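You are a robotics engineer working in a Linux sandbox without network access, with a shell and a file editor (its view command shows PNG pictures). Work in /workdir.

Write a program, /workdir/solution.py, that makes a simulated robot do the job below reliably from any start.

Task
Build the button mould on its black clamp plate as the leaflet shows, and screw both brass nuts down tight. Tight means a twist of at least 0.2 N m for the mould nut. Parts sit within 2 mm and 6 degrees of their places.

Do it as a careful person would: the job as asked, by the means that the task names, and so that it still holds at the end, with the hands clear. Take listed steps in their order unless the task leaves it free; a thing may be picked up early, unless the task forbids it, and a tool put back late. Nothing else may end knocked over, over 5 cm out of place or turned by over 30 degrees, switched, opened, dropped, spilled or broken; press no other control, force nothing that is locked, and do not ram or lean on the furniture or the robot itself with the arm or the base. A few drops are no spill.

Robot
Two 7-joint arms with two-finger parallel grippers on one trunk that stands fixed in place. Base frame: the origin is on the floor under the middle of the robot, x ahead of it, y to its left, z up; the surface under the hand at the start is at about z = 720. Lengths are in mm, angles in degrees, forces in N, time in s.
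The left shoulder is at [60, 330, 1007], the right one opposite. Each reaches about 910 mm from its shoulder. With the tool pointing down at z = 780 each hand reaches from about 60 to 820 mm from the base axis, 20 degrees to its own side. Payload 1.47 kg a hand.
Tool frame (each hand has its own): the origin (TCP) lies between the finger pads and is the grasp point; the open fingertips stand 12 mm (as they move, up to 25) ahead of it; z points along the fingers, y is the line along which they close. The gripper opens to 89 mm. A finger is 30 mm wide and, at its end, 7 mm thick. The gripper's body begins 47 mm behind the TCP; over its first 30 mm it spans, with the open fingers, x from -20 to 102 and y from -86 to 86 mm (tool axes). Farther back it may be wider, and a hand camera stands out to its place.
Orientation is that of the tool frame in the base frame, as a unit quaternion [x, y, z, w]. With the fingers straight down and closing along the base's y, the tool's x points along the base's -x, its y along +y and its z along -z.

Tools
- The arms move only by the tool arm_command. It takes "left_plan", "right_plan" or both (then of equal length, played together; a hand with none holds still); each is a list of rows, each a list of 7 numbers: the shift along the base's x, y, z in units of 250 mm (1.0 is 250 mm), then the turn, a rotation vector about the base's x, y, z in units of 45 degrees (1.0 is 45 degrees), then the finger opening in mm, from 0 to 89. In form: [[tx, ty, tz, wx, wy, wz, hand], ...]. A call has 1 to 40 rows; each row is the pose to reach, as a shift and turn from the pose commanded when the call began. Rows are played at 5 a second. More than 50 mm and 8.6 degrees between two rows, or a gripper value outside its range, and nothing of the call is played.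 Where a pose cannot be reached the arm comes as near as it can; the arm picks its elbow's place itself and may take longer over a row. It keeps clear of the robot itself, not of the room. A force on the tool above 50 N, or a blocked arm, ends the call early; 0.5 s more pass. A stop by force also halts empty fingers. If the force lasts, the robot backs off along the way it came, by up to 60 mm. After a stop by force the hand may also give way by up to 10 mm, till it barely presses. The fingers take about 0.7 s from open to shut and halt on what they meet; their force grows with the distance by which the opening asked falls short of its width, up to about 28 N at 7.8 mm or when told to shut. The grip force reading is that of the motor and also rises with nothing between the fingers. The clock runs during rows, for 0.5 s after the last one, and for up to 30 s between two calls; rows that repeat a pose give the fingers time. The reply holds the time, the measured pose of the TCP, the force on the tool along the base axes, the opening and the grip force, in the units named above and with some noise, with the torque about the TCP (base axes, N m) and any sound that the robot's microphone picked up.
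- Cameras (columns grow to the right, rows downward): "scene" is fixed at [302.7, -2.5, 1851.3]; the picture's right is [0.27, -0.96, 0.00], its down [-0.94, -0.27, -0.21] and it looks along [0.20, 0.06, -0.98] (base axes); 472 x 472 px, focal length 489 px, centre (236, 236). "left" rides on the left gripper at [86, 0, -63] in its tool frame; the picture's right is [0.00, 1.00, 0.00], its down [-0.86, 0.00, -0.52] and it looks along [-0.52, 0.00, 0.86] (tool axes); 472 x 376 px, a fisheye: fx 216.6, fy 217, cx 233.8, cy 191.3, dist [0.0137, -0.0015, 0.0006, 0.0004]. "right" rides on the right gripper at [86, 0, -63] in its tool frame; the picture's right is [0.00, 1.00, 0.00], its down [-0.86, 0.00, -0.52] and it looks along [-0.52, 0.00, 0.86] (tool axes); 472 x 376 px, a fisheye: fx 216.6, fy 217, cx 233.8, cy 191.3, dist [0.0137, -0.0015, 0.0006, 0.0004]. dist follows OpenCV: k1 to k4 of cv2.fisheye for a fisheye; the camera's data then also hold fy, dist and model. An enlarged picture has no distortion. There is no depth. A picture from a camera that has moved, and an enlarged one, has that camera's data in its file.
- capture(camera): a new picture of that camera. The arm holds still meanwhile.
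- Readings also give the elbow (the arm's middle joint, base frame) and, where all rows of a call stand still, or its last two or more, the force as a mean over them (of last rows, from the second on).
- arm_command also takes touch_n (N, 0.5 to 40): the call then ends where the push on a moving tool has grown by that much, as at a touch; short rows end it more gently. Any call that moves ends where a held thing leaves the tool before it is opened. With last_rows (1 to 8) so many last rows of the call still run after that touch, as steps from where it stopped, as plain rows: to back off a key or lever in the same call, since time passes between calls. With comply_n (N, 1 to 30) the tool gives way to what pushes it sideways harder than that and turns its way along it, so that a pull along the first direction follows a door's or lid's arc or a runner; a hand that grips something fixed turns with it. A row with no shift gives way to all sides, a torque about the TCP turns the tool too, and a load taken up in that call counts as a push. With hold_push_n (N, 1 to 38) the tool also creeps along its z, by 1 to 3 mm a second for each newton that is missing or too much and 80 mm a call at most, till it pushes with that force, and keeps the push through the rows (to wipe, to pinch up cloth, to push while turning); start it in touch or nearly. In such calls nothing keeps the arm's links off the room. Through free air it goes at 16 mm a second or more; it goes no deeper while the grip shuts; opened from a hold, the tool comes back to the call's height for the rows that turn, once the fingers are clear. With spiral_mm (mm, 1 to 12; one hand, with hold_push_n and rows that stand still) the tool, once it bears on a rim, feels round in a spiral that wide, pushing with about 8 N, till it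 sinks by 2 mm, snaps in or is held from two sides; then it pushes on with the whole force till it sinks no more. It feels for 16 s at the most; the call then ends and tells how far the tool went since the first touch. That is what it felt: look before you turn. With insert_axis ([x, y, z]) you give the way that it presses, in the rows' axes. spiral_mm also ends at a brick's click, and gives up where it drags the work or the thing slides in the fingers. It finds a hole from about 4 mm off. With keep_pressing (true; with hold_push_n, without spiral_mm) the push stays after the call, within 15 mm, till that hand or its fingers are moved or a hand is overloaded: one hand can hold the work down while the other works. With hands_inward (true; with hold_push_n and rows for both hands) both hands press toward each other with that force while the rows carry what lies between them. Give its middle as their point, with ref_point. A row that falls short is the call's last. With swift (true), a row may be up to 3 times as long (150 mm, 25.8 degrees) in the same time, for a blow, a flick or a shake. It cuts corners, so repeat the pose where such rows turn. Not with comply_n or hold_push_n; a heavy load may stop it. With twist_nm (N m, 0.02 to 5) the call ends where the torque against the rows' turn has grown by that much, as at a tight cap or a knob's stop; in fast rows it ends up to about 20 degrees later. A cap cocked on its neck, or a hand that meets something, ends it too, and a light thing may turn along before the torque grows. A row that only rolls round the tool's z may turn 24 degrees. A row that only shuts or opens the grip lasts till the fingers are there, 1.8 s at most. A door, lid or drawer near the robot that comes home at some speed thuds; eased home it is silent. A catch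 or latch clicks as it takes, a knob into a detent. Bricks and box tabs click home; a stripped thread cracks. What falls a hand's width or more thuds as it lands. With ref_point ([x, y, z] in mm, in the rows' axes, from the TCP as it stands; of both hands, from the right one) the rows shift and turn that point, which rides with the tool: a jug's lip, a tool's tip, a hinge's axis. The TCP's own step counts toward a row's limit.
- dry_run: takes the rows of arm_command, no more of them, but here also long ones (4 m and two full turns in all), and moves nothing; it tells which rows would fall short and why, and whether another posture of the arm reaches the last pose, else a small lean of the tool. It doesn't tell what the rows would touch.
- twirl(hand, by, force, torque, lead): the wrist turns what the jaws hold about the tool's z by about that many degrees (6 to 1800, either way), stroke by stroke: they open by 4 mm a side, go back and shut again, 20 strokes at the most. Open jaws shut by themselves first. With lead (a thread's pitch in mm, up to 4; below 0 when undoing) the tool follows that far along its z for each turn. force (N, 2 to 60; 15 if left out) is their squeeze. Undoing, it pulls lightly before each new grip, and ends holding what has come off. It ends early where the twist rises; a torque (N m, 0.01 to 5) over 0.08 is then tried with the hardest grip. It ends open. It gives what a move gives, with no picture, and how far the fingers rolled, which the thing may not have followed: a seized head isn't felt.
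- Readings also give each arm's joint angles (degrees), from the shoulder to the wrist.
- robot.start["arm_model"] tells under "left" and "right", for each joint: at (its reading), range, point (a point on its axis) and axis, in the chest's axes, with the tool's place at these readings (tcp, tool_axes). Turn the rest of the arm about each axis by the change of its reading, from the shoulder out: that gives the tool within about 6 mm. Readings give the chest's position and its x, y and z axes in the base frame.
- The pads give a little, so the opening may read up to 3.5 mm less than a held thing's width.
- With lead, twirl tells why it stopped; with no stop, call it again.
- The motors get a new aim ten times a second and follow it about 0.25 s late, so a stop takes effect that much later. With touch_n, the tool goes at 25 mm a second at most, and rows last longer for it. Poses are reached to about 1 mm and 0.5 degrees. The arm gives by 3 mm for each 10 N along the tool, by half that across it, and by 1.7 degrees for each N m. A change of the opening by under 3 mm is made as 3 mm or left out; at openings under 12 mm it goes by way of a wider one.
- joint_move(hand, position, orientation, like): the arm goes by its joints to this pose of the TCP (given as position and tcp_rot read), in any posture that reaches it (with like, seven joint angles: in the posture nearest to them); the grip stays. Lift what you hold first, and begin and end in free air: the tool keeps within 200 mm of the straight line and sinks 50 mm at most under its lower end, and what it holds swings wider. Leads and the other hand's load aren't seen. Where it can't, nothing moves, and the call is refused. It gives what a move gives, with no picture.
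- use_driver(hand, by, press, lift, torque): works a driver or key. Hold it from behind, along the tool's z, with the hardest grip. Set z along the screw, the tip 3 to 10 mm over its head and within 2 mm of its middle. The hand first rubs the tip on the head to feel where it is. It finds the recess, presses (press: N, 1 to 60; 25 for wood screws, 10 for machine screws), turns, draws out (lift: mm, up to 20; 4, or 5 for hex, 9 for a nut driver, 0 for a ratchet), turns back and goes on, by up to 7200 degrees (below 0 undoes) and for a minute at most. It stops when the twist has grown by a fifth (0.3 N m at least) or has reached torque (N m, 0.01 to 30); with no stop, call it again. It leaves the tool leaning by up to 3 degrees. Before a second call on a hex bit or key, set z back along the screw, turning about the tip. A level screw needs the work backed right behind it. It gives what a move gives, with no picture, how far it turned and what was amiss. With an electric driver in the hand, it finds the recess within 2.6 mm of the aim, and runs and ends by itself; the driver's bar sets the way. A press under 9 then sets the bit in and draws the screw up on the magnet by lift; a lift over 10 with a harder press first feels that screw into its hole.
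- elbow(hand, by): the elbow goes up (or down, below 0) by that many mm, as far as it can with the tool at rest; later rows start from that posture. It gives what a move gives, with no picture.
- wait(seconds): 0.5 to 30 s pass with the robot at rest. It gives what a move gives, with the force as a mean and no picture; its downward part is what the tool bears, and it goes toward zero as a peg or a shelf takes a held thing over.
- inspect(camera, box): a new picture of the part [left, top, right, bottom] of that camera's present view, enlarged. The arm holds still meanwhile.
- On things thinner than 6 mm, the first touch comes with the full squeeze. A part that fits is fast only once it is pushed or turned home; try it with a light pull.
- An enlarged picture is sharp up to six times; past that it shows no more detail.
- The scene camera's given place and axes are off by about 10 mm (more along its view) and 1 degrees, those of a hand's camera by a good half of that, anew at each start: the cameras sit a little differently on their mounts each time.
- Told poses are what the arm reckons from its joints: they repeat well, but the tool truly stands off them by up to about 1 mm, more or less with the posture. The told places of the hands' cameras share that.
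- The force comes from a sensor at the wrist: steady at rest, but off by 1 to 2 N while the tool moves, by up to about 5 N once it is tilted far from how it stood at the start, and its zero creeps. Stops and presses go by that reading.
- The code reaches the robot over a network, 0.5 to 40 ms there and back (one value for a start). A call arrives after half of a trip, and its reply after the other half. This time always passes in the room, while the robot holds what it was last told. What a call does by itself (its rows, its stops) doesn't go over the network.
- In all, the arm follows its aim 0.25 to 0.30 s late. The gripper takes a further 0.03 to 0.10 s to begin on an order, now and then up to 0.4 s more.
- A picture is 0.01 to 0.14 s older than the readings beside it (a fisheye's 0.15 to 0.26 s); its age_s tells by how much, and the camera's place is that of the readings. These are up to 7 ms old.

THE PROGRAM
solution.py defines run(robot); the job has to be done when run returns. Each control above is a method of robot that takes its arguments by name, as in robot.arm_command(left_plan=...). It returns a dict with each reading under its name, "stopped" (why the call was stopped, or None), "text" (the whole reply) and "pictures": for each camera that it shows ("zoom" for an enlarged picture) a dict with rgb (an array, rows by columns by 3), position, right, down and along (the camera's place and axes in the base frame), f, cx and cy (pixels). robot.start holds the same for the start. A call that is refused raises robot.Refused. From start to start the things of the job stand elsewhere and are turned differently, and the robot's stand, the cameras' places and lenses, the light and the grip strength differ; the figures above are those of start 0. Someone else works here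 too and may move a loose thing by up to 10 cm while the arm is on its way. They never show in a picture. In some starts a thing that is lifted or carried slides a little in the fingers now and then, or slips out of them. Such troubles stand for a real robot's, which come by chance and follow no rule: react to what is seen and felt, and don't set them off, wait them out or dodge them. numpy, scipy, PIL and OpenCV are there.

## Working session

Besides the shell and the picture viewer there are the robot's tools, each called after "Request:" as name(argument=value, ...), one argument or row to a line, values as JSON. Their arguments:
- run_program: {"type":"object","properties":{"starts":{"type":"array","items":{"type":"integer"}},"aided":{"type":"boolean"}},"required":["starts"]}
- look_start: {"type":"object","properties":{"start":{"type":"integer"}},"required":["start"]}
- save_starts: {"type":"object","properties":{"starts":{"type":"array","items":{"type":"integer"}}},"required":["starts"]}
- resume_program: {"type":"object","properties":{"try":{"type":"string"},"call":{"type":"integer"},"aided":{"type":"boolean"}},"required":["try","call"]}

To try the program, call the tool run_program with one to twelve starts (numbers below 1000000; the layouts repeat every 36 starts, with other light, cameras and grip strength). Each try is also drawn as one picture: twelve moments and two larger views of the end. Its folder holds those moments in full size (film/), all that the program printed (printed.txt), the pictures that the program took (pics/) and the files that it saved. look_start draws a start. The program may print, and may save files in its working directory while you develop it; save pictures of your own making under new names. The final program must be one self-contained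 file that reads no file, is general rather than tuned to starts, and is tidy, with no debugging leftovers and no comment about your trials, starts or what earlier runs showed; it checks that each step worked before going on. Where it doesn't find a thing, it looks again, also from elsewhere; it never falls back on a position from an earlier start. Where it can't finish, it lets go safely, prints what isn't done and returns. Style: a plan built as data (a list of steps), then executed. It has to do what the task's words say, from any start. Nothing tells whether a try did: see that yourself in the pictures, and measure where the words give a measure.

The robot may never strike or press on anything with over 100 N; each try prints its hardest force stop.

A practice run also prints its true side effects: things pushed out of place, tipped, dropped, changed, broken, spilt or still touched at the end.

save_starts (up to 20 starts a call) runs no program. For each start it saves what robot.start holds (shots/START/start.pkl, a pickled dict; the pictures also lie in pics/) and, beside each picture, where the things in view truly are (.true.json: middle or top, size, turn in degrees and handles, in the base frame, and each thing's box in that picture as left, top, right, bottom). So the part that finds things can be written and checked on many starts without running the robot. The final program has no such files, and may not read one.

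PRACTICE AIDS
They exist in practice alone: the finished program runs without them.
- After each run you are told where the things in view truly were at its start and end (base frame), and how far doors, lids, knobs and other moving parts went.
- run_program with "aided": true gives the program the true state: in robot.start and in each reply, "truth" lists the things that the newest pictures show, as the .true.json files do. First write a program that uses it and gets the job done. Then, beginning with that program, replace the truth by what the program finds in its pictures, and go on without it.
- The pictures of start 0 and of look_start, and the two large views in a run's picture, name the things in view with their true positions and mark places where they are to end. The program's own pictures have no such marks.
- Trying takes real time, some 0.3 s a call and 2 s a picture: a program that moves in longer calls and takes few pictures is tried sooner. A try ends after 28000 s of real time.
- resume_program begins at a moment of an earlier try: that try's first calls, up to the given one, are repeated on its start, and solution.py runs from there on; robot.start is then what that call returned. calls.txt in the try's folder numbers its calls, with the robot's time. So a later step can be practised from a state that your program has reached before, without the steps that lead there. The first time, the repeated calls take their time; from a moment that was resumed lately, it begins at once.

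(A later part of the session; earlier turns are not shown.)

```bash
cd /workdir; cat src/c_arm.py src/d_vision.py
```

```text
# -------------------------------------------------------------------------------------- arms

CAMERA = pose((86, 0, -63.4), np.array([[0, 1, 0], [-.8559, 0, -.5171], [-.5171, 0, .8559]]).T)
UPPER_AND_FOREARM, WRIST_OFFSET, WRIST_TO_TCP, WRIST_RADIUS = 648.8, 76.0, 247.0, 75.0
TRAVEL_Z = 875.0     # the empty fingers clear the studs
CARRY_Z = 842.0      # and so does the foot of a carried part
HAND_SKIN = hand(89).skin()[::7]


class Arm:
    """One arm with its gripper and camera. Poses are those of the tool, as the arm tells them."""

    def __init__(self, robot, side):
        self.robot, self.side = robot, side
        self.sign = 1 if side == 'left' else -1
        start = robot.start
        self.shoulder = np.add(start['chest position'], start['arm_model'][side]['point'][0])
        self.lens = start['pictures'][side]
        self.home = pose(self.shoulder * [1, 1, 0] + [400, self.sign * 130, 980], tool_axes(self.sign * 18))
        self.mount, self.table_chroma, self.balked = np.eye(4), None, False
        self.take(start)
        self.aim = self.tool
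        self.asked = self.opening

    def take(self, reply):
        def read(name):
            return np.array(reply[f'{self.side}_{name}'], float)
        self.tool = pose(read('position'), Rotation.from_quat(read('tcp_rot')).as_matrix())
        self.force, self.moment = read('force'), read('moment')
        self.opening, self.joints = float(read('opening')), read('joint angles')
        return reply

    def bearing(self, tool):
        return heading(tool[:3, 3] - WRIST_TO_TCP * tool[:3, 2] - self.shoulder)

    def roll(self, tool):
        """How far the last joint stands from the middle of its range."""
        return wrap(heading(tool[:3, 0]) - self.bearing(tool))

    def wrist(self, tool):
        roll = np.radians(self.roll(tool))
        return carry(tool, (-WRIST_OFFSET * np.cos(roll), -WRIST_OFFSET * np.sin(roll), -WRIST_TO_TCP))

    def spare_reach(self, tool):
        out = tool[:3, 3] - WRIST_TO_TCP * tool[:3, 2] - self.shoulder
        along = out @ tool[:3, 2]
        return UPPER_AND_FOREARM - np.hypot(norm(out - along * tool[:3, 2]) - WRIST_OFFSET, along)

    def play(self, poses, opening=None, **options):
        """One call through these poses; returns why it ended early, or None."""
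        if opening is not None:
            self.asked = float(np.clip(opening, 0, 89))
        rows = []
        for target in poses:
            turn = Rotation.from_matrix(target[:3, :3] @ self.aim[:3, :3].T).as_rotvec(degrees=True)
            rows.append([*((target[:3, 3] - self.aim[:3, 3]) / 250), *(turn / 45), self.asked])
        reply = self.take(self.robot.arm_command(**{f'{self.side}_plan': rows}, **options))
        if reply['stopped']:
            way = [blend(start, end, part) for start, end in zip((self.aim, *poses), poses)
                   for part in np.linspace(0, 1, 5 + int(2 * norm(end - start)))]
            self.aim = min(way, key=lambda point: norm((point - self.tool)[:3] * (60, 60, 60, 1)))
        else:
            self.aim = poses[-1]
        return reply['stopped']

    def line(self, start, end, step, turn=8.0):
        """Poses from start to end; the yaw goes the way that the last joint can."""
        def numbers(tool):
            yaw, roll = heading(tool[:3, 0]), self.roll(tool)
            if abs(roll) > 165 and abs(wrap(roll - self.joints[6])) < 25:
                roll = self.joints[6]
            yaw += 360 * round((self.bearing(tool) + roll - yaw) / 360)
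            plain = tool_axes(yaw, lean_of(tool))
            return np.r_[tool[:3, 3], yaw, lean_of(tool), untwist(pose(axes=plain.T @ tool[:3, :3]))[3:]]
        a, b = numbers(start), numbers(end)
        count = int(max(1, np.ceil(norm((b - a)[:3]) / step), np.ceil(norm((b - a)[3:]) / turn)))
        return [pose(v[:3], tool_axes(*v[3:5])) @ twist([0, 0, 0, *v[5:]])
                for v in np.linspace(a, b, count + 1)[1:]]

    def go(self, *waypoints, step=45.0, opening=None, rest=1, **options):
        """Straight lines through the waypoints; returns why it ended early, or None."""
        poses = []
        for start, end in zip((self.aim, *waypoints), waypoints):
            poses += self.line(start, end, step)
        poses += [poses[-1]] * rest
        while poses:
            turns = [norm(untwist(inv(self.aim) @ target)[3:]) for target in poses[:40]]
            count = next((i for i, turn in enumerate(turns) if turn > 165), len(turns))
            stopped = self.play(poses[:count], opening, **options)
            if stopped:
                return stopped
            poses = poses[count:]
        return None

    def move(self, *waypoints, **options):
        """Like go, but it has to arrive."""
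        for way in (waypoints, waypoints[-1:]):
            stopped = self.go(*way, **options)
            miss = untwist(inv(way[-1]) @ self.tool)
            if stopped:
                break
            if norm(miss[:3]) < 2.5 and norm(miss[3:]) < 2:
                self.aim = blend(self.aim, self.tool, 0.25)
                return
            log('    MISS', miss, self.force)  #DEV
            self.aim = self.tool
        self.balked = not stopped
        raise Trouble(f'the {self.side} hand did not get there ({stopped or "out of reach"})')

    def press(self, force, rows=2, **options):
        """Pushes straight down with a steady force; returns why it ended early, or None."""
        plan = {f'{self.side}_plan': [[0, 0, 0, 0, 0, 0, self.asked]] * rows}
        reply = self.take(self.robot.arm_command(**plan, hold_push_n=force, insert_axis=[0, 0, -1], **options))
        self.aim = raised(self.aim, self.tool[2, 3] - self.aim[2, 3])
        return reply['stopped']

    def fingers(self, opening):
        self.play([self.aim] * 2, opening)

    def rest(self):
        self.take(self.robot.wait(seconds=0.5))
        return self

    def twisted(self, elbow=90):
        """Whether the arm has balked, its elbow has swung out by more than that, or its wrist has turned over."""
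        return self.balked or abs(self.joints[2]) > elbow or abs(self.joints[4]) > 90

    def straighten(self):
        """Goes home by the joints, into the posture with the elbow up."""
        self.go(raised(self.aim, max(0, self.home[2, 3] - self.aim[2, 3])))
        if self.tool[2, 3] < TRAVEL_Z - 5:
            raise Trouble(f'the {self.side} arm is stuck')
        self.take(self.robot.joint_move(
            hand=self.side, position=list(self.home[:3, 3]),
            orientation=list(Rotation.from_matrix(self.home[:3, :3]).as_quat()), like=[-18, 0, 0, 120, 0, 60, 0]))
        self.aim, self.balked = self.tool, False

    def camera(self):
        return self.tool @ CAMERA @ self.mount

    def look(self, points):
        """An enlarged picture that holds these points, as far as the lens shows them."""
        seen = carry(inv(self.camera()), points)
        flat = np.clip(seen[:, :2] / np.maximum(seen[:, 2:], 1), (-1.5, -1.15), (1.5, 1.0))
        low, high = flat.min(0), flat.max(0)
        half = np.maximum((high - low) / 2, 0.17)
        corners = (low + high) / 2 + half * np.array([[-1, -1], [1, -1], [-1, 1], [1, 1]])
        radius = np.maximum(norm(corners, axis=1, keepdims=True), 1e-6)
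        lens = self.lens
        u, v = (corners * np.arctan(radius) / radius * lens['f'] + (lens['cx'], lens['cy'])).T
        rows, columns = lens['rgb'].shape[:2]
        box = np.clip([max(u[0], u[2]), max(v[0], v[1]), min(u[1], u[3]), min(v[2], v[3])],
                      0, [columns, rows] * 2)
        reply = self.robot.inspect(camera=self.side, box=[float(edge) for edge in box])
        return View(reply['pictures']['zoom'], self)


def overhead(point, height, yaw, lean):
    """The tool pose that puts the camera that high over a point."""
    axes = tool_axes(yaw, lean)
    return pose(np.add(point, (0, 0, height)) - axes @ CAMERA[:3, 3], axes)


def square(point, half):
    return np.add(point, [(a * half, b * half, 0) for a in (-1, 1) for b in (-1, 1)])


def grown(points, by):
    return np.vstack([points + way * by for way in (*np.eye(3), *-np.eye(3))])


# ------------------------------------------------------------------------------------ vision

OPPONENTS = np.array([[.577, .577, .577], [1.06, -1.06, 0], [.5, .5, -1]], np.float32)
CLEAR_EDGE = 0.06


class View:
    """An enlarged picture from a hand's camera."""

    def __init__(self, picture, arm):
        left, _, right = np.linalg.svd(np.array([picture[k] for k in ('right', 'down', 'along')]).T)
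        self.tool = pose(arm.tool[:3, 3], left @ right @ CAMERA[:3, :3].T)
        self.told, self.arm = self.tool @ CAMERA, arm
        self.fingers = Shape(solids=hand(arm.opening).moved(self.tool).solids[6:-1])
        self.focal, self.centre = picture['f'], np.array([picture['cx'], picture['cy']]) - 0.5
        self.rgb = picture['rgb']
        self.size, self.known_edges = np.array(self.rgb.shape[1::-1]), np.zeros((*self.rgb.shape[:2], 2), np.float32)

    @property
    def camera(self):
        return self.told @ self.arm.mount

    def smooth(self):
        return cv2.GaussianBlur(self.rgb.astype(np.float32), (0, 0), 0.8)

    def pixels(self, points):
        """Where points, given in the camera's frame, fall."""
        return self.centre + self.focal * points[..., :2] / np.maximum(points[..., 2:], 1)

    def shows(self, points, border=3):
        pixels = self.pixels(carry(inv(self.camera), points))
        return ((pixels > border) & (pixels < self.size - 1 - border)).all(-1)

    def clear(self, points, hiding):
        """Which of these points are in the picture with nothing before them."""
        clear = self.shows(points)
        clear[clear] = ~(self.fingers + hiding).hides(self.camera[:3, 3], points[clear], 0.7)
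        return clear

    def discount(self, shape):
        """From now on, the edges of what is known to be there count for nothing else."""
        edges = Shape(shape.edges[self.shows(shape.edges[:, 0])], shape.solids).visible(self.camera[:3, 3])
        ends = carry(inv(self.camera), edges[:, :1] + edges[:, 1:] * [[-1.2], [1.2]])
        for (start, end), depth in zip(self.pixels(ends), ends[:, 0, 2]):
            way = (end - start) / max(norm(end - start), 1e-9)
            cv2.line(self.known_edges, *np.rint([start, end]).astype(int).tolist(), (way[1], -way[0]),
                     int(np.clip(2 * self.focal / depth, 1, 30)))

    def exposes(self, thing, hiding):
        """Whether most of what the fingers leave to be seen of a thing is not hidden otherwise."""
        points = thing.shape.visible(self.camera[:3, 3])[:, 0]
        return self.clear(points, hiding).sum() > max(15, 0.5 * self.clear(points, Shape()).sum())


def sample(image, pixels):
    pixels = pixels.astype(np.float32)
    return cv2.remap(image, pixels[..., 0], pixels[..., 1], cv2.INTER_LINEAR, borderMode=cv2.BORDER_REPLICATE)


def nearest_edges(image, pixels, normals, radius):
    """For each pixel, how far along its normal the best edge lies, and that edge's contrast."""
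    step = max(1.0, radius / 8)
    count = int(np.ceil(radius / step))
    offsets = np.arange(-count - 2, count + 3) * step
    line = pixels[:, None] + offsets[:, None] * normals[:, None]
    along = normals[:, None, ::-1] * (1, -1)
    profile = np.mean([sample(image, line + aside * along) for aside in (-2, 0, 2)], axis=0)
    slope = norm((profile[:, 2:] - profile[:, :-2]) @ OPPONENTS.T, axis=2)
    before, here, after = slope[:, :-2], slope[:, 1:-1], slope[:, 2:]
    peaks = np.where((here >= before) & (here > after), here / (profile[:, 2:-2].mean(2) + 30), 0)
    best = (np.arange(len(pixels)), (np.sqrt(peaks) * np.exp(-(offsets[2:-2] / radius) ** 2)).argmax(1))
    bend = np.minimum(before[best] - 2 * here[best] + after[best], -1e-9)
    nudge = np.clip((before[best] - after[best]) / bend / 2, -0.5, 0.5)
    return offsets[2:-2][best[1]] + nudge * step, peaks[best]


class Match:
    """The edges of a shape that one view shows, and where the picture has them."""

    def __init__(self, view, image, shape, seen, radius, hiding):
        edges = shape.visible(inv(seen)[:3, 3])
        edges = edges[view.clear(carry(view.camera @ seen, edges[:, 0]), hiding)]
        self.view, self.points, self.ways = view, edges[:, 0], edges[:, 1]
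        local = carry(seen, self.points)
        pixels = view.pixels(local)
        along = view.pixels(carry(seen, self.points + 0.1 * edges[:, 1])) - pixels
        self.normals = along[:, ::-1] * (1, -1) / np.maximum(norm(along, axis=1, keepdims=True), 1e-9)
        self.found, self.contrast, self.scale = pixels, np.zeros(0), 1.0
        if len(edges):
            self.scale = view.focal / np.median(local[:, 2])
            offsets, self.contrast = nearest_edges(image, pixels, self.normals, max(2.0, radius * self.scale))
            self.found = pixels + offsets[:, None] * self.normals
            self.contrast *= np.abs((sample(view.known_edges, self.found[None])[0] * self.normals).sum(1)) < 0.93

    def misses(self, seen):
        """In mm, across each edge."""
        return ((self.view.pixels(carry(seen, self.points)) - self.found) * self.normals).sum(1) / self.scale


def adjust(views, shape, seen_by, spread, radius, hiding=Shape()):
    """Finds the numbers x for which the shape, posed by seen_by(x) in each view's camera frame,
    lies on the pictures' edges; spread tells how far each may be from 0. Gives x and the share
    of the edges that were met."""
    spread = np.array(spread, float)
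    free = np.flatnonzero(spread)
    images = [view.smooth() for view in views]
    x = np.zeros(len(spread))
    for reach in np.geomspace(radius, 0.9, 3 + int(radius)):
        matches = [Match(view, image, shape, seen, reach, hiding)
                   for view, image, seen in zip(views, images, seen_by(x))]
        contrast = np.concatenate([match.contrast for match in matches])
        if len(contrast) < 12:
            return x, 0.0

        def misses(numbers):
            return np.concatenate([match.misses(seen) for match, seen in zip(matches, seen_by(numbers))])
        miss = misses(x)
        slopes = np.array([misses(x + 0.01 * np.eye(len(x))[i]) - miss for i in free]).T / 0.01
        change = np.zeros(len(free))
        for _ in range(4):
            weight = np.minimum(contrast / 0.2, 1) ** 2 / (1 + ((miss + slopes @ change) / (reach / 4)) ** 2)
            weighed = slopes.T * weight / (0.7 * reach) ** 2
            change = -np.linalg.solve(weighed @ slopes + np.diag(spread[free] ** -2),
                                      weighed @ miss + x[free] / spread[free] ** 2)
        x[free] += change
    return x, float(np.mean((np.abs(misses(x)) < 0.6) & (contrast > CLEAR_EDGE)))


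def fit(views, shape, guess, spread, radius, hiding=Shape()):
    """The shape's pose near the guess, and the share of its edges that were met."""
    x, share = adjust(views, shape, lambda x: [inv(view.camera) @ guess @ twist(x) for view in views],
                      spread, radius, hiding)
    return guess @ twist(x), share


def as_seen(view, thing, hiding):
    """A thing's edges toward this view, moved to just where the picture has them, in its own frame."""
    seen = inv(view.camera) @ thing.pose
    match = Match(view, view.smooth(), thing.kind.shape, seen, 0.9, hiding)
    points = carry(seen, match.points)
    points[:, :2] = (match.found - view.centre) / view.focal * points[:, 2:]
    shown = np.stack([carry(inv(seen), points), match.ways], 1)[match.contrast > CLEAR_EDGE]
    rest = thing.kind.shape.visible(inv(seen)[:3, 3])
    return Shape(np.vstack([shown, rest[~view.clear(carry(thing.pose, rest[:, 0]), hiding)]]))


def chroma(rgb):
    """Red over green and green over blue; shadow leaves them as they are."""
    return -np.diff(np.log(rgb + 6.0), axis=-1)


def likeness(rgb, colour, table):
    """From 0 to 1: how well pixels show a colour, which is told against the table's. Glare half counts."""
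    colour, seen = np.array(colour, np.float32), chroma(rgb) - table.astype(np.float32)
    like = np.exp(-((seen - colour) ** 2).sum(-1) / max(0.55 * norm(colour), 0.12) ** 2)
    return np.maximum(like, np.clip((rgb.max(-1) - 235) / 20, 0, 0.6))


def ground_map(views, grid, colour):
    """For each point of a level grid: its edge, as a vector at twice the edge's angle, and its
    likeness to a colour, both as means over the views."""
    total = np.zeros((*grid.shape[:2], 4), np.float32)
    for view in views:
        shown = 8 * np.argwhere(view.shows(grid[::8, ::8]))
        if not len(shown):
            continue
        patch = tuple(slice(max(0, low - 8), high + 8) for low, high in zip(shown.min(0), shown.max(0)))
        pixels = view.pixels(carry(inv(view.camera), grid[patch]))
        flat = sample(view.smooth(), pixels)
        by_x, by_y = np.gradient(flat @ OPPONENTS.T, axis=(0, 1))
        edge = ((by_x + 1j * by_y) ** 2).sum(2) / (flat.mean(2) + 30) ** 2
        edge *= (1 - 0.6 * norm(sample(view.known_edges, pixels), axis=2)) / (np.abs(edge) + CLEAR_EDGE ** 2)
        layers = edge.real, edge.imag, likeness(flat, colour, view.arm.table_chroma), np.ones(edge.shape)
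        total[patch] += np.dstack(layers) * view.shows(grid[patch])[..., None]
    return total[..., :3] / np.maximum(total[..., 3:], 1)


def sightings(views, kind, low, high, yaws=None, floor=TABLE):
    """The likeliest poses of a kind of thing between two corners, with their scores."""
    yaws = kind.yaws() if yaws is None else yaws
    face, edges = kind.face.edges, kind.shape.visible(np.array([0, 0, 5000.]))
    edges = edges[np.abs(edges[:, 0, 2] - kind.level) < 4]
    size = norm(np.vstack([edges, face])[:, 0, :2], axis=1).max()
    cell = 1 + int(size > 31) + int(size > 90)
    half = int(size / cell) + 2
    cells = (np.subtract(high, low) // cell).astype(int) + 2 * half
    x, y = np.mgrid[:cells[0] * cell, :cells[1] * cell] + np.reshape(low, (2, 1, 1)) - half * cell - (cell - 1) / 2
    ground = ground_map(views, np.dstack([x, y, np.full(x.shape, floor + kind.level)]), kind.colour)
    layers = cv2.split(cv2.resize(ground, tuple(cells[::-1]), interpolation=cv2.INTER_AREA))

    def mean_over(layer, points, weights):
        pattern = np.zeros((2 * half + 1,) * 2, np.float32)
        np.add.at(pattern, tuple(np.rint(points[:, :2] / cell + half).astype(int).T), weights / len(points))
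        return cv2.filter2D(layer, -1, pattern)[half:-half, half:-half]
    best, turned = np.zeros((2, *(cells - 2 * half)), np.float32)
    for yaw in yaws:
        turn = upright(0, 0, 0, yaw)
        points, ways = carry(turn, edges[:, 0]), carry(turn, edges[:, 1])
        wanted = -(ways[:, 0] + 1j * ways[:, 1]) ** 2
        score = ((mean_over(layers[0], points, wanted.real) + mean_over(layers[1], points, wanted.imag))
                 * mean_over(layers[2], carry(turn, face[:, 0]), 1.0))
        turned[score > best], best = yaw, np.maximum(score, best)
    peaks = np.argwhere((best >= cv2.dilate(best, np.ones((9, 9)))) & (best > 0.03))
    return [(float(best[peak]), Thing(kind, upright(*(low + cell * np.array(peak)), floor, turned[peak])))
            for peak in sorted(map(tuple, peaks), key=best.__getitem__, reverse=True)[:80]]


def settle(views, thing, radius=3.0, hiding=Shape(), unseen=0.0):
    """Slides a thing on its support to where the views show it; gives the share of edges met."""
    points, spread = thing.shape.edges[::3, 0], [radius, radius, 0, 0, 0, thing.kind.yaw_step * bool(thing.kind.symmetry)]
    steps, shares, weights = [], [], []
    for view in views:
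        shown = view.clear(points, hiding).mean()
        if shown > 0.2:
            found, share = fit([view], thing.kind.shape, thing.pose, spread, radius, hiding)
            steps.append(untwist(inv(thing.pose) @ found))
            shares.append(share)
            weights.append(share ** 4 * shown ** 2 + 1e-9)
    if not steps:
        return unseen
    thing.pose = thing.pose @ twist(np.average(steps, 0, weights))
    return float(np.mean(shares))


def pin_down(view, thing, radius, hiding):
    """Settles a thing from several starts, so that no neighbouring edge is taken for its own."""
    for reach in (radius, 1.0):
        tries = [Thing(thing.kind, pose(shift) @ thing.pose) for shift in (np.zeros(3), *square(np.zeros(3), 0.7 * reach))]
        shares = [settle([view], other, reach, hiding) for other in tries]
        best = np.argmax(shares + np.array([0.02, 0, 0, 0, 0]))
        thing.pose = tries[best].pose
    return shares[best]


def polish(views, thing, spread, hiding):
    """Fits a thing to several views at once, anew from round its best pose while that meets more edges."""
    def tried(step):
        place, share = fit(views, thing.kind.shape, thing.pose @ twist(step), spread, 2, hiding)
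        moved = Thing(thing.kind, place)
        sunk = moved.shape.skin()[:, 2].min() < TABLE - 2 or (apart and moved.overlaps(hiding, 2.5))
        return (thing.pose, 0.0) if sunk else (place, share)
    steps, apart = np.diag(spread)[np.flatnonzero(spread)], not thing.overlaps(hiding, 2.5)
    thing.pose, best = tried(np.zeros(6))
    for _ in range(3):
        place, share = max(map(tried, (*steps, *-steps)), key=lambda result: result[1])
        if share < best + 0.03:
            break
        thing.pose, best = place, share
    return best
```

```bash
cd /workdir; cat src/e_bench.py src/f_planner.py
```

```text
# ------------------------------------------------------------------------------------- bench

WHOLE_TABLE = np.array([[240, -580], [950, 580]])


def stations(shift):
    """The points over which the cameras look at the table."""
    return [np.array([x - shift, side * (y - shift)]) for side in (1, -1)
            for x, y in ((400, 410), (400, 140), (750, 140), (750, 410))]


def within(thing, low, high):
    return (low < thing.pose[:2, 3]).all() and (thing.pose[:2, 3] < high).all()


class Bench:
    """What stands where on the table, and the ways to find that out."""

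    def __init__(self, robot):
        self.arms, self.refused = [Arm(robot, side) for side in SIDES], robot.Refused
        self.mould = CLAMP.shape    # with the parts that are in, in the clamp plate's frame
        self.clamp = {}             # its pose as each arm has it
        self.fixtures, self.loose, self.leaflet, self.rack = [], [], None, None
        self.todo, self.move, self.grip = list(PLAN), None, None
        self.failed, self.refuted = [], []      # poses of the tool and things that led to trouble

    def scenery(self, arm, but=None):
        return self.mould.moved(self.clamp[arm]) + together(
            thing for thing in self.fixtures + self.loose if thing is not but)

    def park(self, arm):
        try:
            self.fly(arm, arm.home)
            if not arm.twisted(elbow=50):
                return
        except Trouble as trouble:
            print(f'Going home by the joints: {trouble}.')
        arm.straighten()

    def use(self, arm):
        """Clears the way for one arm."""
        for other in self.arms:
            if other is not arm or arm.twisted():
                self.park(other)
        return arm

    def pulled_back(self, arm, tool, spare=12):
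        """This pose, or the nearest one toward the shoulder that is in reach and off the leaflet."""
        back = pose(np.append((arm.shoulder - tool[:3, 3])[:2], 0) / norm((arm.shoulder - tool[:3, 3])[:2]) * 8)
        for _ in range(40):
            if arm.spare_reach(tool) > spare and (
                    self.leaflet is None or self.leaflet.shape.distance(carry(tool, HAND_SKIN)).min() > spare):
                break
            tool = back @ tool
        return tool

    def fly(self, arm, target, height=TRAVEL_Z, **options):
        """Up, across and, ready to stop at a touch, down."""
        if norm(untwist(inv(arm.aim) @ target)) < 1:
            return
        up, over = (raised(tool, max(0, height - tool[2, 3])) for tool in (arm.aim, target))
        arm.move(*(self.pulled_back(arm, tool, 2) for tool in (up, *arm.line(up, over, 45))), **options)
        if height > target[2, 3]:
            arm.move(target, step=5, touch_n=8, rest=2)

    def scan(self, point):
        """Four enlarged pictures from high over a point."""
        arm, point = self.use(self.arms[int(point[1] < 0)]), np.append(point[:2], TABLE)
        self.fly(arm, self.pulled_back(arm, overhead((max(point[0], 340), *point[1:]), 340, 0, 15)), opening=89)
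        return [arm.look(square(corner, 125)) for corner in square(point, 80)]

    def survey(self, shift=0):
        views = [view for point in stations(shift) for view in self.scan(point)]
        for arm in self.arms:
            arm.table_chroma = np.median([chroma(view.rgb[::8, ::8]) for view in views if view.arm is arm], (0, 1, 2))
        return views

    def calibrate(self, arm, clamp):
        """Views of the clamp plate from all round tell how the camera sits on the hand."""
        self.use(arm)
        marks = CLAMP.shape.edges[::12, 0]
        seen = []

        def misses(x):
            return np.concatenate([x[:6] / [6, 6, 6, .7, .7, .7]] + [
                (carry(told @ twist(x[:6]) @ plate_pose, marks) - carry(upright(*x[6:8], yaw=x[8]), marks)).ravel() / 2
                for told, plate_pose in seen])
        x = np.r_[np.zeros(6), clamp[:2, 3], heading(clamp[:, 0])]
        for roll, lean, aside in ((-110, 0, 0), (-70, 15, 70), (-30, 30, -70), (0, 5, 70),
                                  (30, 25, 70), (70, 10, -70), (110, 0, 0)):
            axes = tool_axes(heading(clamp[:3, 3] - arm.shoulder) + roll, lean)
            tool = pose(clamp[:3, 3] - axes @ carry(CAMERA, (aside, -55, 230)), axes)
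            self.fly(arm, self.pulled_back(arm, raised(tool, max(0, TRAVEL_Z - tool[2, 3]))), rest=3)
            view = arm.look(grown(carry(clamp, marks), 15))
            guesses = sightings([view], CLAMP, x[6:8] - 30, x[6:8] + 30, x[8] + np.arange(-4.5, 5, 1.5))[:2]
            fits = [fit([view], CLAMP.shape, guess.pose, [5, 5, 12, 1, 1, 2], 9) for _, guess in guesses]
            found, share = max(fits, key=lambda result: result[1], default=(None, 0))
            if share > 0.6:
                seen.append((view.told, inv(view.camera) @ found))
                x = least_squares(misses, x, loss='soft_l1', f_scale=0.4).x
                arm.mount, clamp = twist(x[:6]), upright(*x[6:8], yaw=x[8])
        if len(seen) < 4:
            raise Trouble('the clamp plate was not seen clearly')
        self.clamp[arm] = clamp

    def find_fixtures(self, views):
        self.fixtures = []
        for kind in (LEAFLET, RACK, STAND):
            yaws = np.arange(-125, -55, 1.0) if kind is LEAFLET else None
            rated = []
            for score, thing in self.free(sightings(views, kind, *WHOLE_TABLE, yaws), 3):
                radius = 15 if kind is LEAFLET else 4
                near = [view for view in views if view.shows(thing.shape.edges[:, 0]).any()]
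                thing.pose, share = fit(near, kind.shape, thing.pose, [radius, 4, 0, 0, 0, 1], radius)
                rated.append((score * (1 + share), thing))
            if not rated:
                raise Trouble(f'the {kind.name} was not found')
            self.fixtures.append(max(rated, key=lambda entry: entry[0])[1])
            self.leaflet = self.fixtures[0]
        self.rack = self.fixtures[1]

    def known(self, but=None):
        known = self.scenery(self.arms[0], but)
        if self.leaflet:
            known += Shape(solids=(between((-225, 0, -10), (225, 400, 300)),)).moved(self.leaflet.pose)
        return known

    def free(self, seen, count, dropped=False):
        """The first sightings that do not lie in something known; dropped things may lean on it."""
        known, kept = self.known(), []
        for score, thing in seen:
            if dropped and known.distance([thing.middle])[0] > 0:
                thing.drop_onto(known)
            if not thing.overlaps(known, 4 if dropped else 1.5):
                kept.append((score, thing))
            if len(kept) == count:
                break
        return kept

    def missing(self, part):
        return sum(step.kind is part for step in self.todo) - sum(thing.kind.part is part for thing in self.loose)

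    def flat_tops(self, low, high):
        """Where a dropped part may lie, between two corners: corners and height."""
        for solid in self.scenery(self.arms[0]).solids:
            skin = solid.skin()
            start, end = np.maximum(low, skin[:, :2].min(0)), np.minimum(high, skin[:, :2].max(0))
            if solid.half[:2].min() > 12.8 and solid.frame[2, 2] > 0.99 and (end - start).min() > 10:
                yield start, end, skin[:, 2].max()

    def candidates(self, part, views, low, high, dropped):
        """Sightings of a part between two corners, each with its score and its share of edges met."""
        seen, count = [], (3 if part.size > 20 else 5) * (1 + 2 * dropped)
        low, high = np.maximum(low, WHOLE_TABLE[0]), np.minimum(high, WHOLE_TABLE[1])
        if part is PIN:
            pins = (Thing(PIN, self.rack.pose @ pose((x, 0, 4))) for x in (72, 24, -24, -72))
            seen += [(0.6, pin) for pin in pins if within(pin, low, high)]
        for kind in [kind for kind in (part, *FALLEN) if kind.part is part] if dropped else [part] * (part is not PIN):
            for start, end, floor in [(low, high, TABLE)] + dropped * list(self.flat_tops(low, high)):
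                found = sightings(views, kind, start, end, floor=floor)
                if kind.symmetry == 360:    # its ends are easily mistaken for each other
                    found = [(score, Thing(kind, thing.pose @ upright(0, 0, 0, yaw)))
                             for score, thing in found for yaw in (0, 180)]
                seen += self.free(found, count if floor == TABLE else 4, dropped)
        return [(score, settle(views, thing, hiding=self.near(thing)), thing)
                for score, thing in seen if score > (0.08 if dropped else 0.2)]

    def ranked(self, candidates):
        def merit(score, share, thing):
            doubts = sum(other.kind.part is thing.kind.part and gap(other.pose, thing.pose) < 12 for other in self.refuted)
            return score * share ** 2 / 2 ** (2 * doubts + (thing.pose[2, 3] > TABLE + 6))
        return sorted(candidates, key=lambda entry: -merit(*entry))

    def vacant(self, thing, within_mm=1.5):
        return not thing.overlaps(self.known(thing.kind is PIN and self.rack), within_mm)

    def take_stock(self, views):
        """Finds the parts that stand on the table, the large first."""
        for large in (True, False):
            seen = [entry for part in PARTS if (part.size > 20) == large
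                    for entry in self.candidates(part, views, *WHOLE_TABLE, False)]
            for score, share, thing in self.ranked(seen):
                if share > 0.42 and score * share > 0.18 and self.missing(thing.kind) and self.vacant(thing):
                    self.loose.append(thing)

    def look_closely(self, guess):
        """Two views from near give the likeliest way for a part to lie there, with score and share."""
        point, arm, views = guess.pose[:3, 3], self.use(self.arms[int(guess.pose[1, 3] < 0)]), []
        for aside in (-55, 55):
            tool = overhead((max(point[0], 330), point[1] + aside, point[2]), 215, 0, 10)
            self.fly(arm, self.pulled_back(arm, raised(tool, max(0, TRAVEL_Z - tool[2, 3]))), opening=89, rest=3)
            views.append(arm.look(grown(guess.shape.edges[:, 0], 35)))
            views[-1].discount(self.scenery(arm))
        seen = self.ranked(self.candidates(guess.kind.part, views, point[:2] - 25, point[:2] + 25, True))
        rated = []
        for leaning in (0, 1):
            for score, _, start in seen[:4]:
                thing, kind = Thing(start.kind, start.pose), start.kind
                spread = [3, 3, 4 * leaning, 6 * leaning * (kind is kind.part), 6 * leaning,
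                          1.7 * kind.yaw_step * bool(kind.symmetry)]
                share = polish(views, thing, spread, self.near(thing)) - 0.12 * leaning
                log('   close', thing.kind.name, round(score, 2), round(_, 2), round(share, 2), untwist(thing.pose)); show(views[0], f'close{leaning}{seen.index((score, _, start))}', (thing.kind.shape, thing.pose))  #DEV
                thing.pose = raised(thing.pose, max(0, TABLE - thing.shape.skin()[:, 2].min()))
                if self.vacant(thing, 2.6):
                    rated = self.ranked(rated + [(score, share, thing)])
            if rated and rated[0][1] > 0.75:
                break
        return rated[:1]

    def find(self, part, scans):
        """Looks closely at the best sightings of a part, and believes the clear ones, or else the best one."""
        tried, doubtful = [], []
        seen = self.ranked([entry for scan in scans for entry in self.candidates(part, *scan, True)])
        log('  rated', [(t.kind.name, round(a, 2), round(b, 2), *np.round(untwist(t.pose)[[0, 1, 2, 5]]).astype(int).tolist()) for a, b, t in seen[:4]])  #DEV
        for _, share, guess in seen:
            if (self.missing(part) and len(tried) < 4 and share > 0.25 and self.vacant(guess, 3)
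                    and all(gap(guess.pose, other.pose) > 18 for other in tried)):
                tried.append(guess)
                for score, share, thing in self.look_closely(guess):
                    if share > 0.58 and score > 0.15:
                        self.loose.append(thing)
                    elif share > 0.42 and score * share > 0.06:
                        doubtful.append((score, share, thing))
        for _, _, thing in self.ranked(doubtful)[:min(1, self.missing(part))]:
            self.loose.append(thing)
        self.refuted += [guess for guess in tried if all(gap(guess.pose, thing.pose) > 18 for thing in self.loose)]

    def search(self, points):
        """Checks the loose parts round these points, and looks there for the missing ones."""
        scans = [(self.scan(point), point[:2] - 180, point[:2] + 180) for point in points]
        dump(self, scans)  #DEV
        every_view = [view for views, _, _ in scans for view in views]
        if settle(every_view, self.rack, unseen=1) < 0.3:
            self.loose = [thing for thing in self.loose if thing.kind is not PIN]
            self.find_fixtures(self.survey())
        for views, low, high in scans:
            self.loose = [thing for thing in self.loose if not within(thing, low, high)
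                          or settle(views, thing, hiding=self.near(thing), unseen=1) > 0.45]
        for view in every_view:
            view.discount(self.scenery(view.arm))
        for part in sorted(filter(self.missing, PARTS), key=lambda part: -part.size):
            self.find(part, scans)

    def near(self, thing, arm=None):
        """What stands close enough to a thing to hide it or to be in the hand's way."""
        solids = self.scenery(arm or self.arms[0], thing).solids
        return Shape(solids=tuple(solid for solid in solids if solid.distance(thing.top[None])[0] < 170))

    def explore(self):
        for shift in (0, 60, -40):
            views = self.survey(shift)
            seen = [entry for arm in self.arms for entry in
                    sightings([view for view in views if view.arm is arm], CLAMP, *WHOLE_TABLE)[:2]]
            for _, clamp in sorted(seen, key=lambda entry: -entry[0])[:1]:
                try:
                    for arm in self.arms[::-1]:
                        self.calibrate(arm, clamp.pose)
                    self.find_fixtures(views)
                    return self.take_stock(views)
                except Trouble as trouble:
                    print(f'Looking again: {trouble}.')
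        raise Trouble('the clamp plate, the rack or the leaflet was not found')


# ----------------------------------------------------------------------------------- planner

PLAY = 9.0      # how much wider than a part the fingers stand before and after a grip
LEANS = (0, 10, 20, 30)
SHIFTS = (0, 6, -6, 12, -12, 20, -20, 28, -28, 36, -36)
SIGHT = drum(4, 10, 104).moved(CAMERA @ twist([0, 0, 0, -13, 0, 0]))      # from the camera to the fingertips
BACKHAND = -30  # the lean at which a fallen part is taken up
HOLLOW = 4.0    # how much deeper the fingers may go where it leans on something


@dataclass(eq=False)
class Move:
    """A way for one hand to take a thing from its pose to a seat."""
    cost: float = np.inf
    arm: Arm = None
    thing: Thing = None
    start: np.ndarray = None    # the thing's pose, turned to suit the hand as far as its shape allows
    seat: np.ndarray = None
    hold: np.ndarray = None     # the tool's pose in the thing's frame
    width: float = 0            # between the fingers


def hold_at(kind, lean, shift, width):
    """The tool's pose in a part's frame, with the fingers' lowest corner at the height kind.tips."""
    axes = tool_axes(0, lean)
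    return pose([shift, 0, kind.tips + 15 * abs(axes[2, 0])] - fingertip(width) * axes[:, 2], axes)


def bite(kind, hold, width):
    """How much of a part the pads take hold of; nothing if they meet it where it is wider."""
    def depth(points):
        local = carry(inv(hold), points)
        return np.minimum(15 - np.abs(local[:, 0]), fingertip(width) - local[:, 2])
    if kind.symmetry and not any(solid.drum for solid in kind.shape.solids):
        return kind.height - carry(hold, [(0, 0, fingertip(width))])[0, 2] + 15 * abs(hold[2, 0])
    if width != kind.width:     # from end to end
        return 3 + depth(carry(kind.rest, [(0, 0, 0), (0, 0, width)])).min()
    length = 0
    for solid in kind.shape.solids:
        if abs(solid.half[1] - width / 2) < 1:
            axis = np.outer(np.arange(-solid.half[2], solid.half[2], 0.25), (0, 0, 1))
            length += 0.25 * (depth(carry(solid.frame, axis)) > (kind is not kind.part)).sum()
        elif solid.half[1] > width / 2 and depth(solid.skin()).max() > -1:
            return 0
    return length


def holds(kind, leans, reach=0.0):
    """Ways to hold a part: the cost, the tool's pose in the part's frame, and the width.
    With reach, the fingers may stand that much farther from its middle."""
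    fallen = kind is not kind.part
    sides = [(0, kind.width)] + [(90, 26)] * (kind is RISER)
    if fallen and abs(kind.rest[2, 2]) < 0.1:
        sides += [(90, kind.part.height)]
    if kind.symmetry == 360:
        sides += [(yaw + 180, width) for yaw, width in sides]
    for (yaw, width), lean, shift, sunk in itertools.product(sides, leans, SHIFTS, (0, HOLLOW)[:1 + fallen]):
        hold = upright(0, 0, -sunk, yaw) @ hold_at(kind, lean, shift, width)
        long = kind.shape.edges[:, 0, yaw // 90 % 2].max() * bool(kind.symmetry)
        length = bite(kind, hold, width) if abs(shift) <= max(6, 0.45 * long) + reach else 0
        if length > 4.3:
            yield abs(lean) / 8 + 4 * (lean < 0) + min(abs(shift) / 8, 3) ** 2 + 8 / (length - 3.7), hold, width


def strain(arm, tool, rise):
    """The cost of a pose for the arm, which also has to stand that much higher."""
    spare, roll = min(arm.spare_reach(tool), arm.spare_reach(raised(tool, rise))), abs(arm.roll(tool))
    lean = lean_of(tool)
    if spare < 4 or roll > (135 if lean < -5 else 95 if lean > 35 else 160) or (lean > 35 and spare > 430):
        return np.inf
    return (max(0, 35 - spare) / 8) ** 2 + (roll / 100) ** 4


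def crowding(arm, tool, gripper, cloud):
    """The cost of what stands close to the hand."""
    lowest = carry(tool, gripper.solids[6].skin())[:, 2].min()
    if lowest < TABLE + 0.5 or norm(cloud - arm.wrist(tool), axis=1).min() < WRIST_RADIUS + 10:
        return np.inf
    cloud = cloud[(cloud[:, 2] > lowest) & (norm(cloud[:, :2] - tool[:2, 3], axis=1) < 220)]
    local = carry(inv(tool), cloud)
    room = gripper.distance(local).min(initial=7)
    if room < 1.7:
        return np.inf
    return (7 - room) ** 2 / 2 + 3 * (SIGHT.distance(local).min(initial=1) < 0)


def easiest(bench, arm, places, hold, width, cloud, rise):
    """Of these poses of a part, the one that suits a hold best, after its cost."""
    def rating(tool):
        return strain(arm, tool, rise) + 4 * sum(norm(untwist(inv(other) @ tool)) < 25 for other in bench.failed)
    gripper = hand(width + PLAY, width)
    best, choice = np.inf, None
    for cost, place in sorted(((rating(place @ hold), place) for place in places), key=lambda entry: entry[0]):
        if cost >= best:
            break
        cost += crowding(arm, place @ hold, gripper, cloud)
        if cost < best:
            best, choice = cost, place
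    return best, choice


def best_move(bench, thing, ways, seats, rise=CARRY_Z - TABLE):
    """The easiest of these ways to hold a thing and take it to one of the poses that seats(arm) gives."""
    best, ways = Move(), sorted(ways, key=lambda way: way[0])
    for arm in bench.arms:
        cloud = bench.scenery(arm, thing).skin()
        for cost, hold, width in ways:
            if cost >= best.cost:
                break
            taking, start = easiest(bench, arm, thing.kind.alike(thing.pose), hold, width, cloud,
                                    CARRY_Z - thing.pose[2, 3])
            if cost + taking < best.cost:
                giving, seat = easiest(bench, arm, seats(arm), hold, width, cloud, rise)
                if cost + taking + giving < best.cost:
                    best = Move(cost + taking + giving, arm, thing, start, seat, hold, width)
    return best


def cheapest(moves):
    return min(moves, key=lambda move: move.cost, default=Move())


def free_spots(bench, thing, count=4):
    """Poses on the table, in easy reach of both hands and well apart, that leave a thing most room."""
    kind = thing.kind
    spots = [upright(x, y, yaw=yaw) for x in range(340, 600, 15) for y in range(-240, 241, 15)
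             for yaw in (np.arange(-60, 91, 30) if kind.symmetry else (0,))]
    outline = np.vstack([kind.shape.edges[::10, 0], [(0, side * (kind.width / 2 + 18), 0) for side in (-1, 0, 1)]])
    points = np.array([carry(spot, outline * (1, 1, 0) + (0, 0, 5)) for spot in spots])
    room = bench.scenery(bench.arms[0], thing).distance(points.reshape(-1, 3)).reshape(len(spots), -1).min(1)
    worth = np.minimum(room, 45) - np.array([gap(spot, upright(480, 0)) for spot in spots]) / 20
    chosen = []
    for i in np.argsort(-worth):
        if room[i] > 4 and len(chosen) < count and all(gap(spots[i], spot) > 40 for spot in chosen):
            chosen.append(spots[i])
    return chosen


def best_fit(bench, thing, step):
    """The easiest way to take a part to its seat."""
    kind = step.kind
    ways = holds(kind, LEANS)
    if kind is NUT:     # the hand has to turn round the stud
        ways = [(8 * lean, hold_at(NUT, lean, 0, NUT.width), NUT.width) for lean in (0, 1.5, 3, 4.5)]
    return best_move(bench, thing, ways, lambda arm: kind.alike(bench.clamp[arm] @ pose(step.seat)),
                     CARRY_Z - TABLE - step.seat[2])


def best_shift(bench, thing):
    """The easiest way to put a thing where there is room round it."""
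    spots = [place for spot in free_spots(bench, thing) for place in thing.kind.alike(spot)]
    if isinstance(thing.kind, Fallen):      # with its top toward the robot or to a side, for a backhand grip
        spots = [upright(*spot[:2, 3], TABLE + HOLLOW, yaw) for spot in spots for yaw in (-120, -90, -60, 60, 90, 120)]
    return best_move(bench, thing, holds(thing.kind, (*LEANS, 40, 50, -10, -20, -30), 24), lambda arm: spots)


def best_lift(bench, thing):
    """The easiest way to stand a fallen part up."""
    kind = thing.kind
    hold, tilt = hold_at(kind, BACKHAND, kind.ahead, kind.width), twist([0, 0, 0, 0, -kind.lift, 0])
    lowest = min(carry(tilt, kind.shape.skin())[:, 2].min(),
                 carry(tilt @ hold, hand(kind.width + PLAY).solids[6].skin())[:, 2].min() - 1)
    spots = [place @ raised(tilt, -lowest) for spot in free_spots(bench, Thing(kind.part, thing.pose), 6)
             for place in PILLAR.alike(spot)]
    return best_move(bench, thing, [(0, hold, kind.width)], lambda arm: spots)
```

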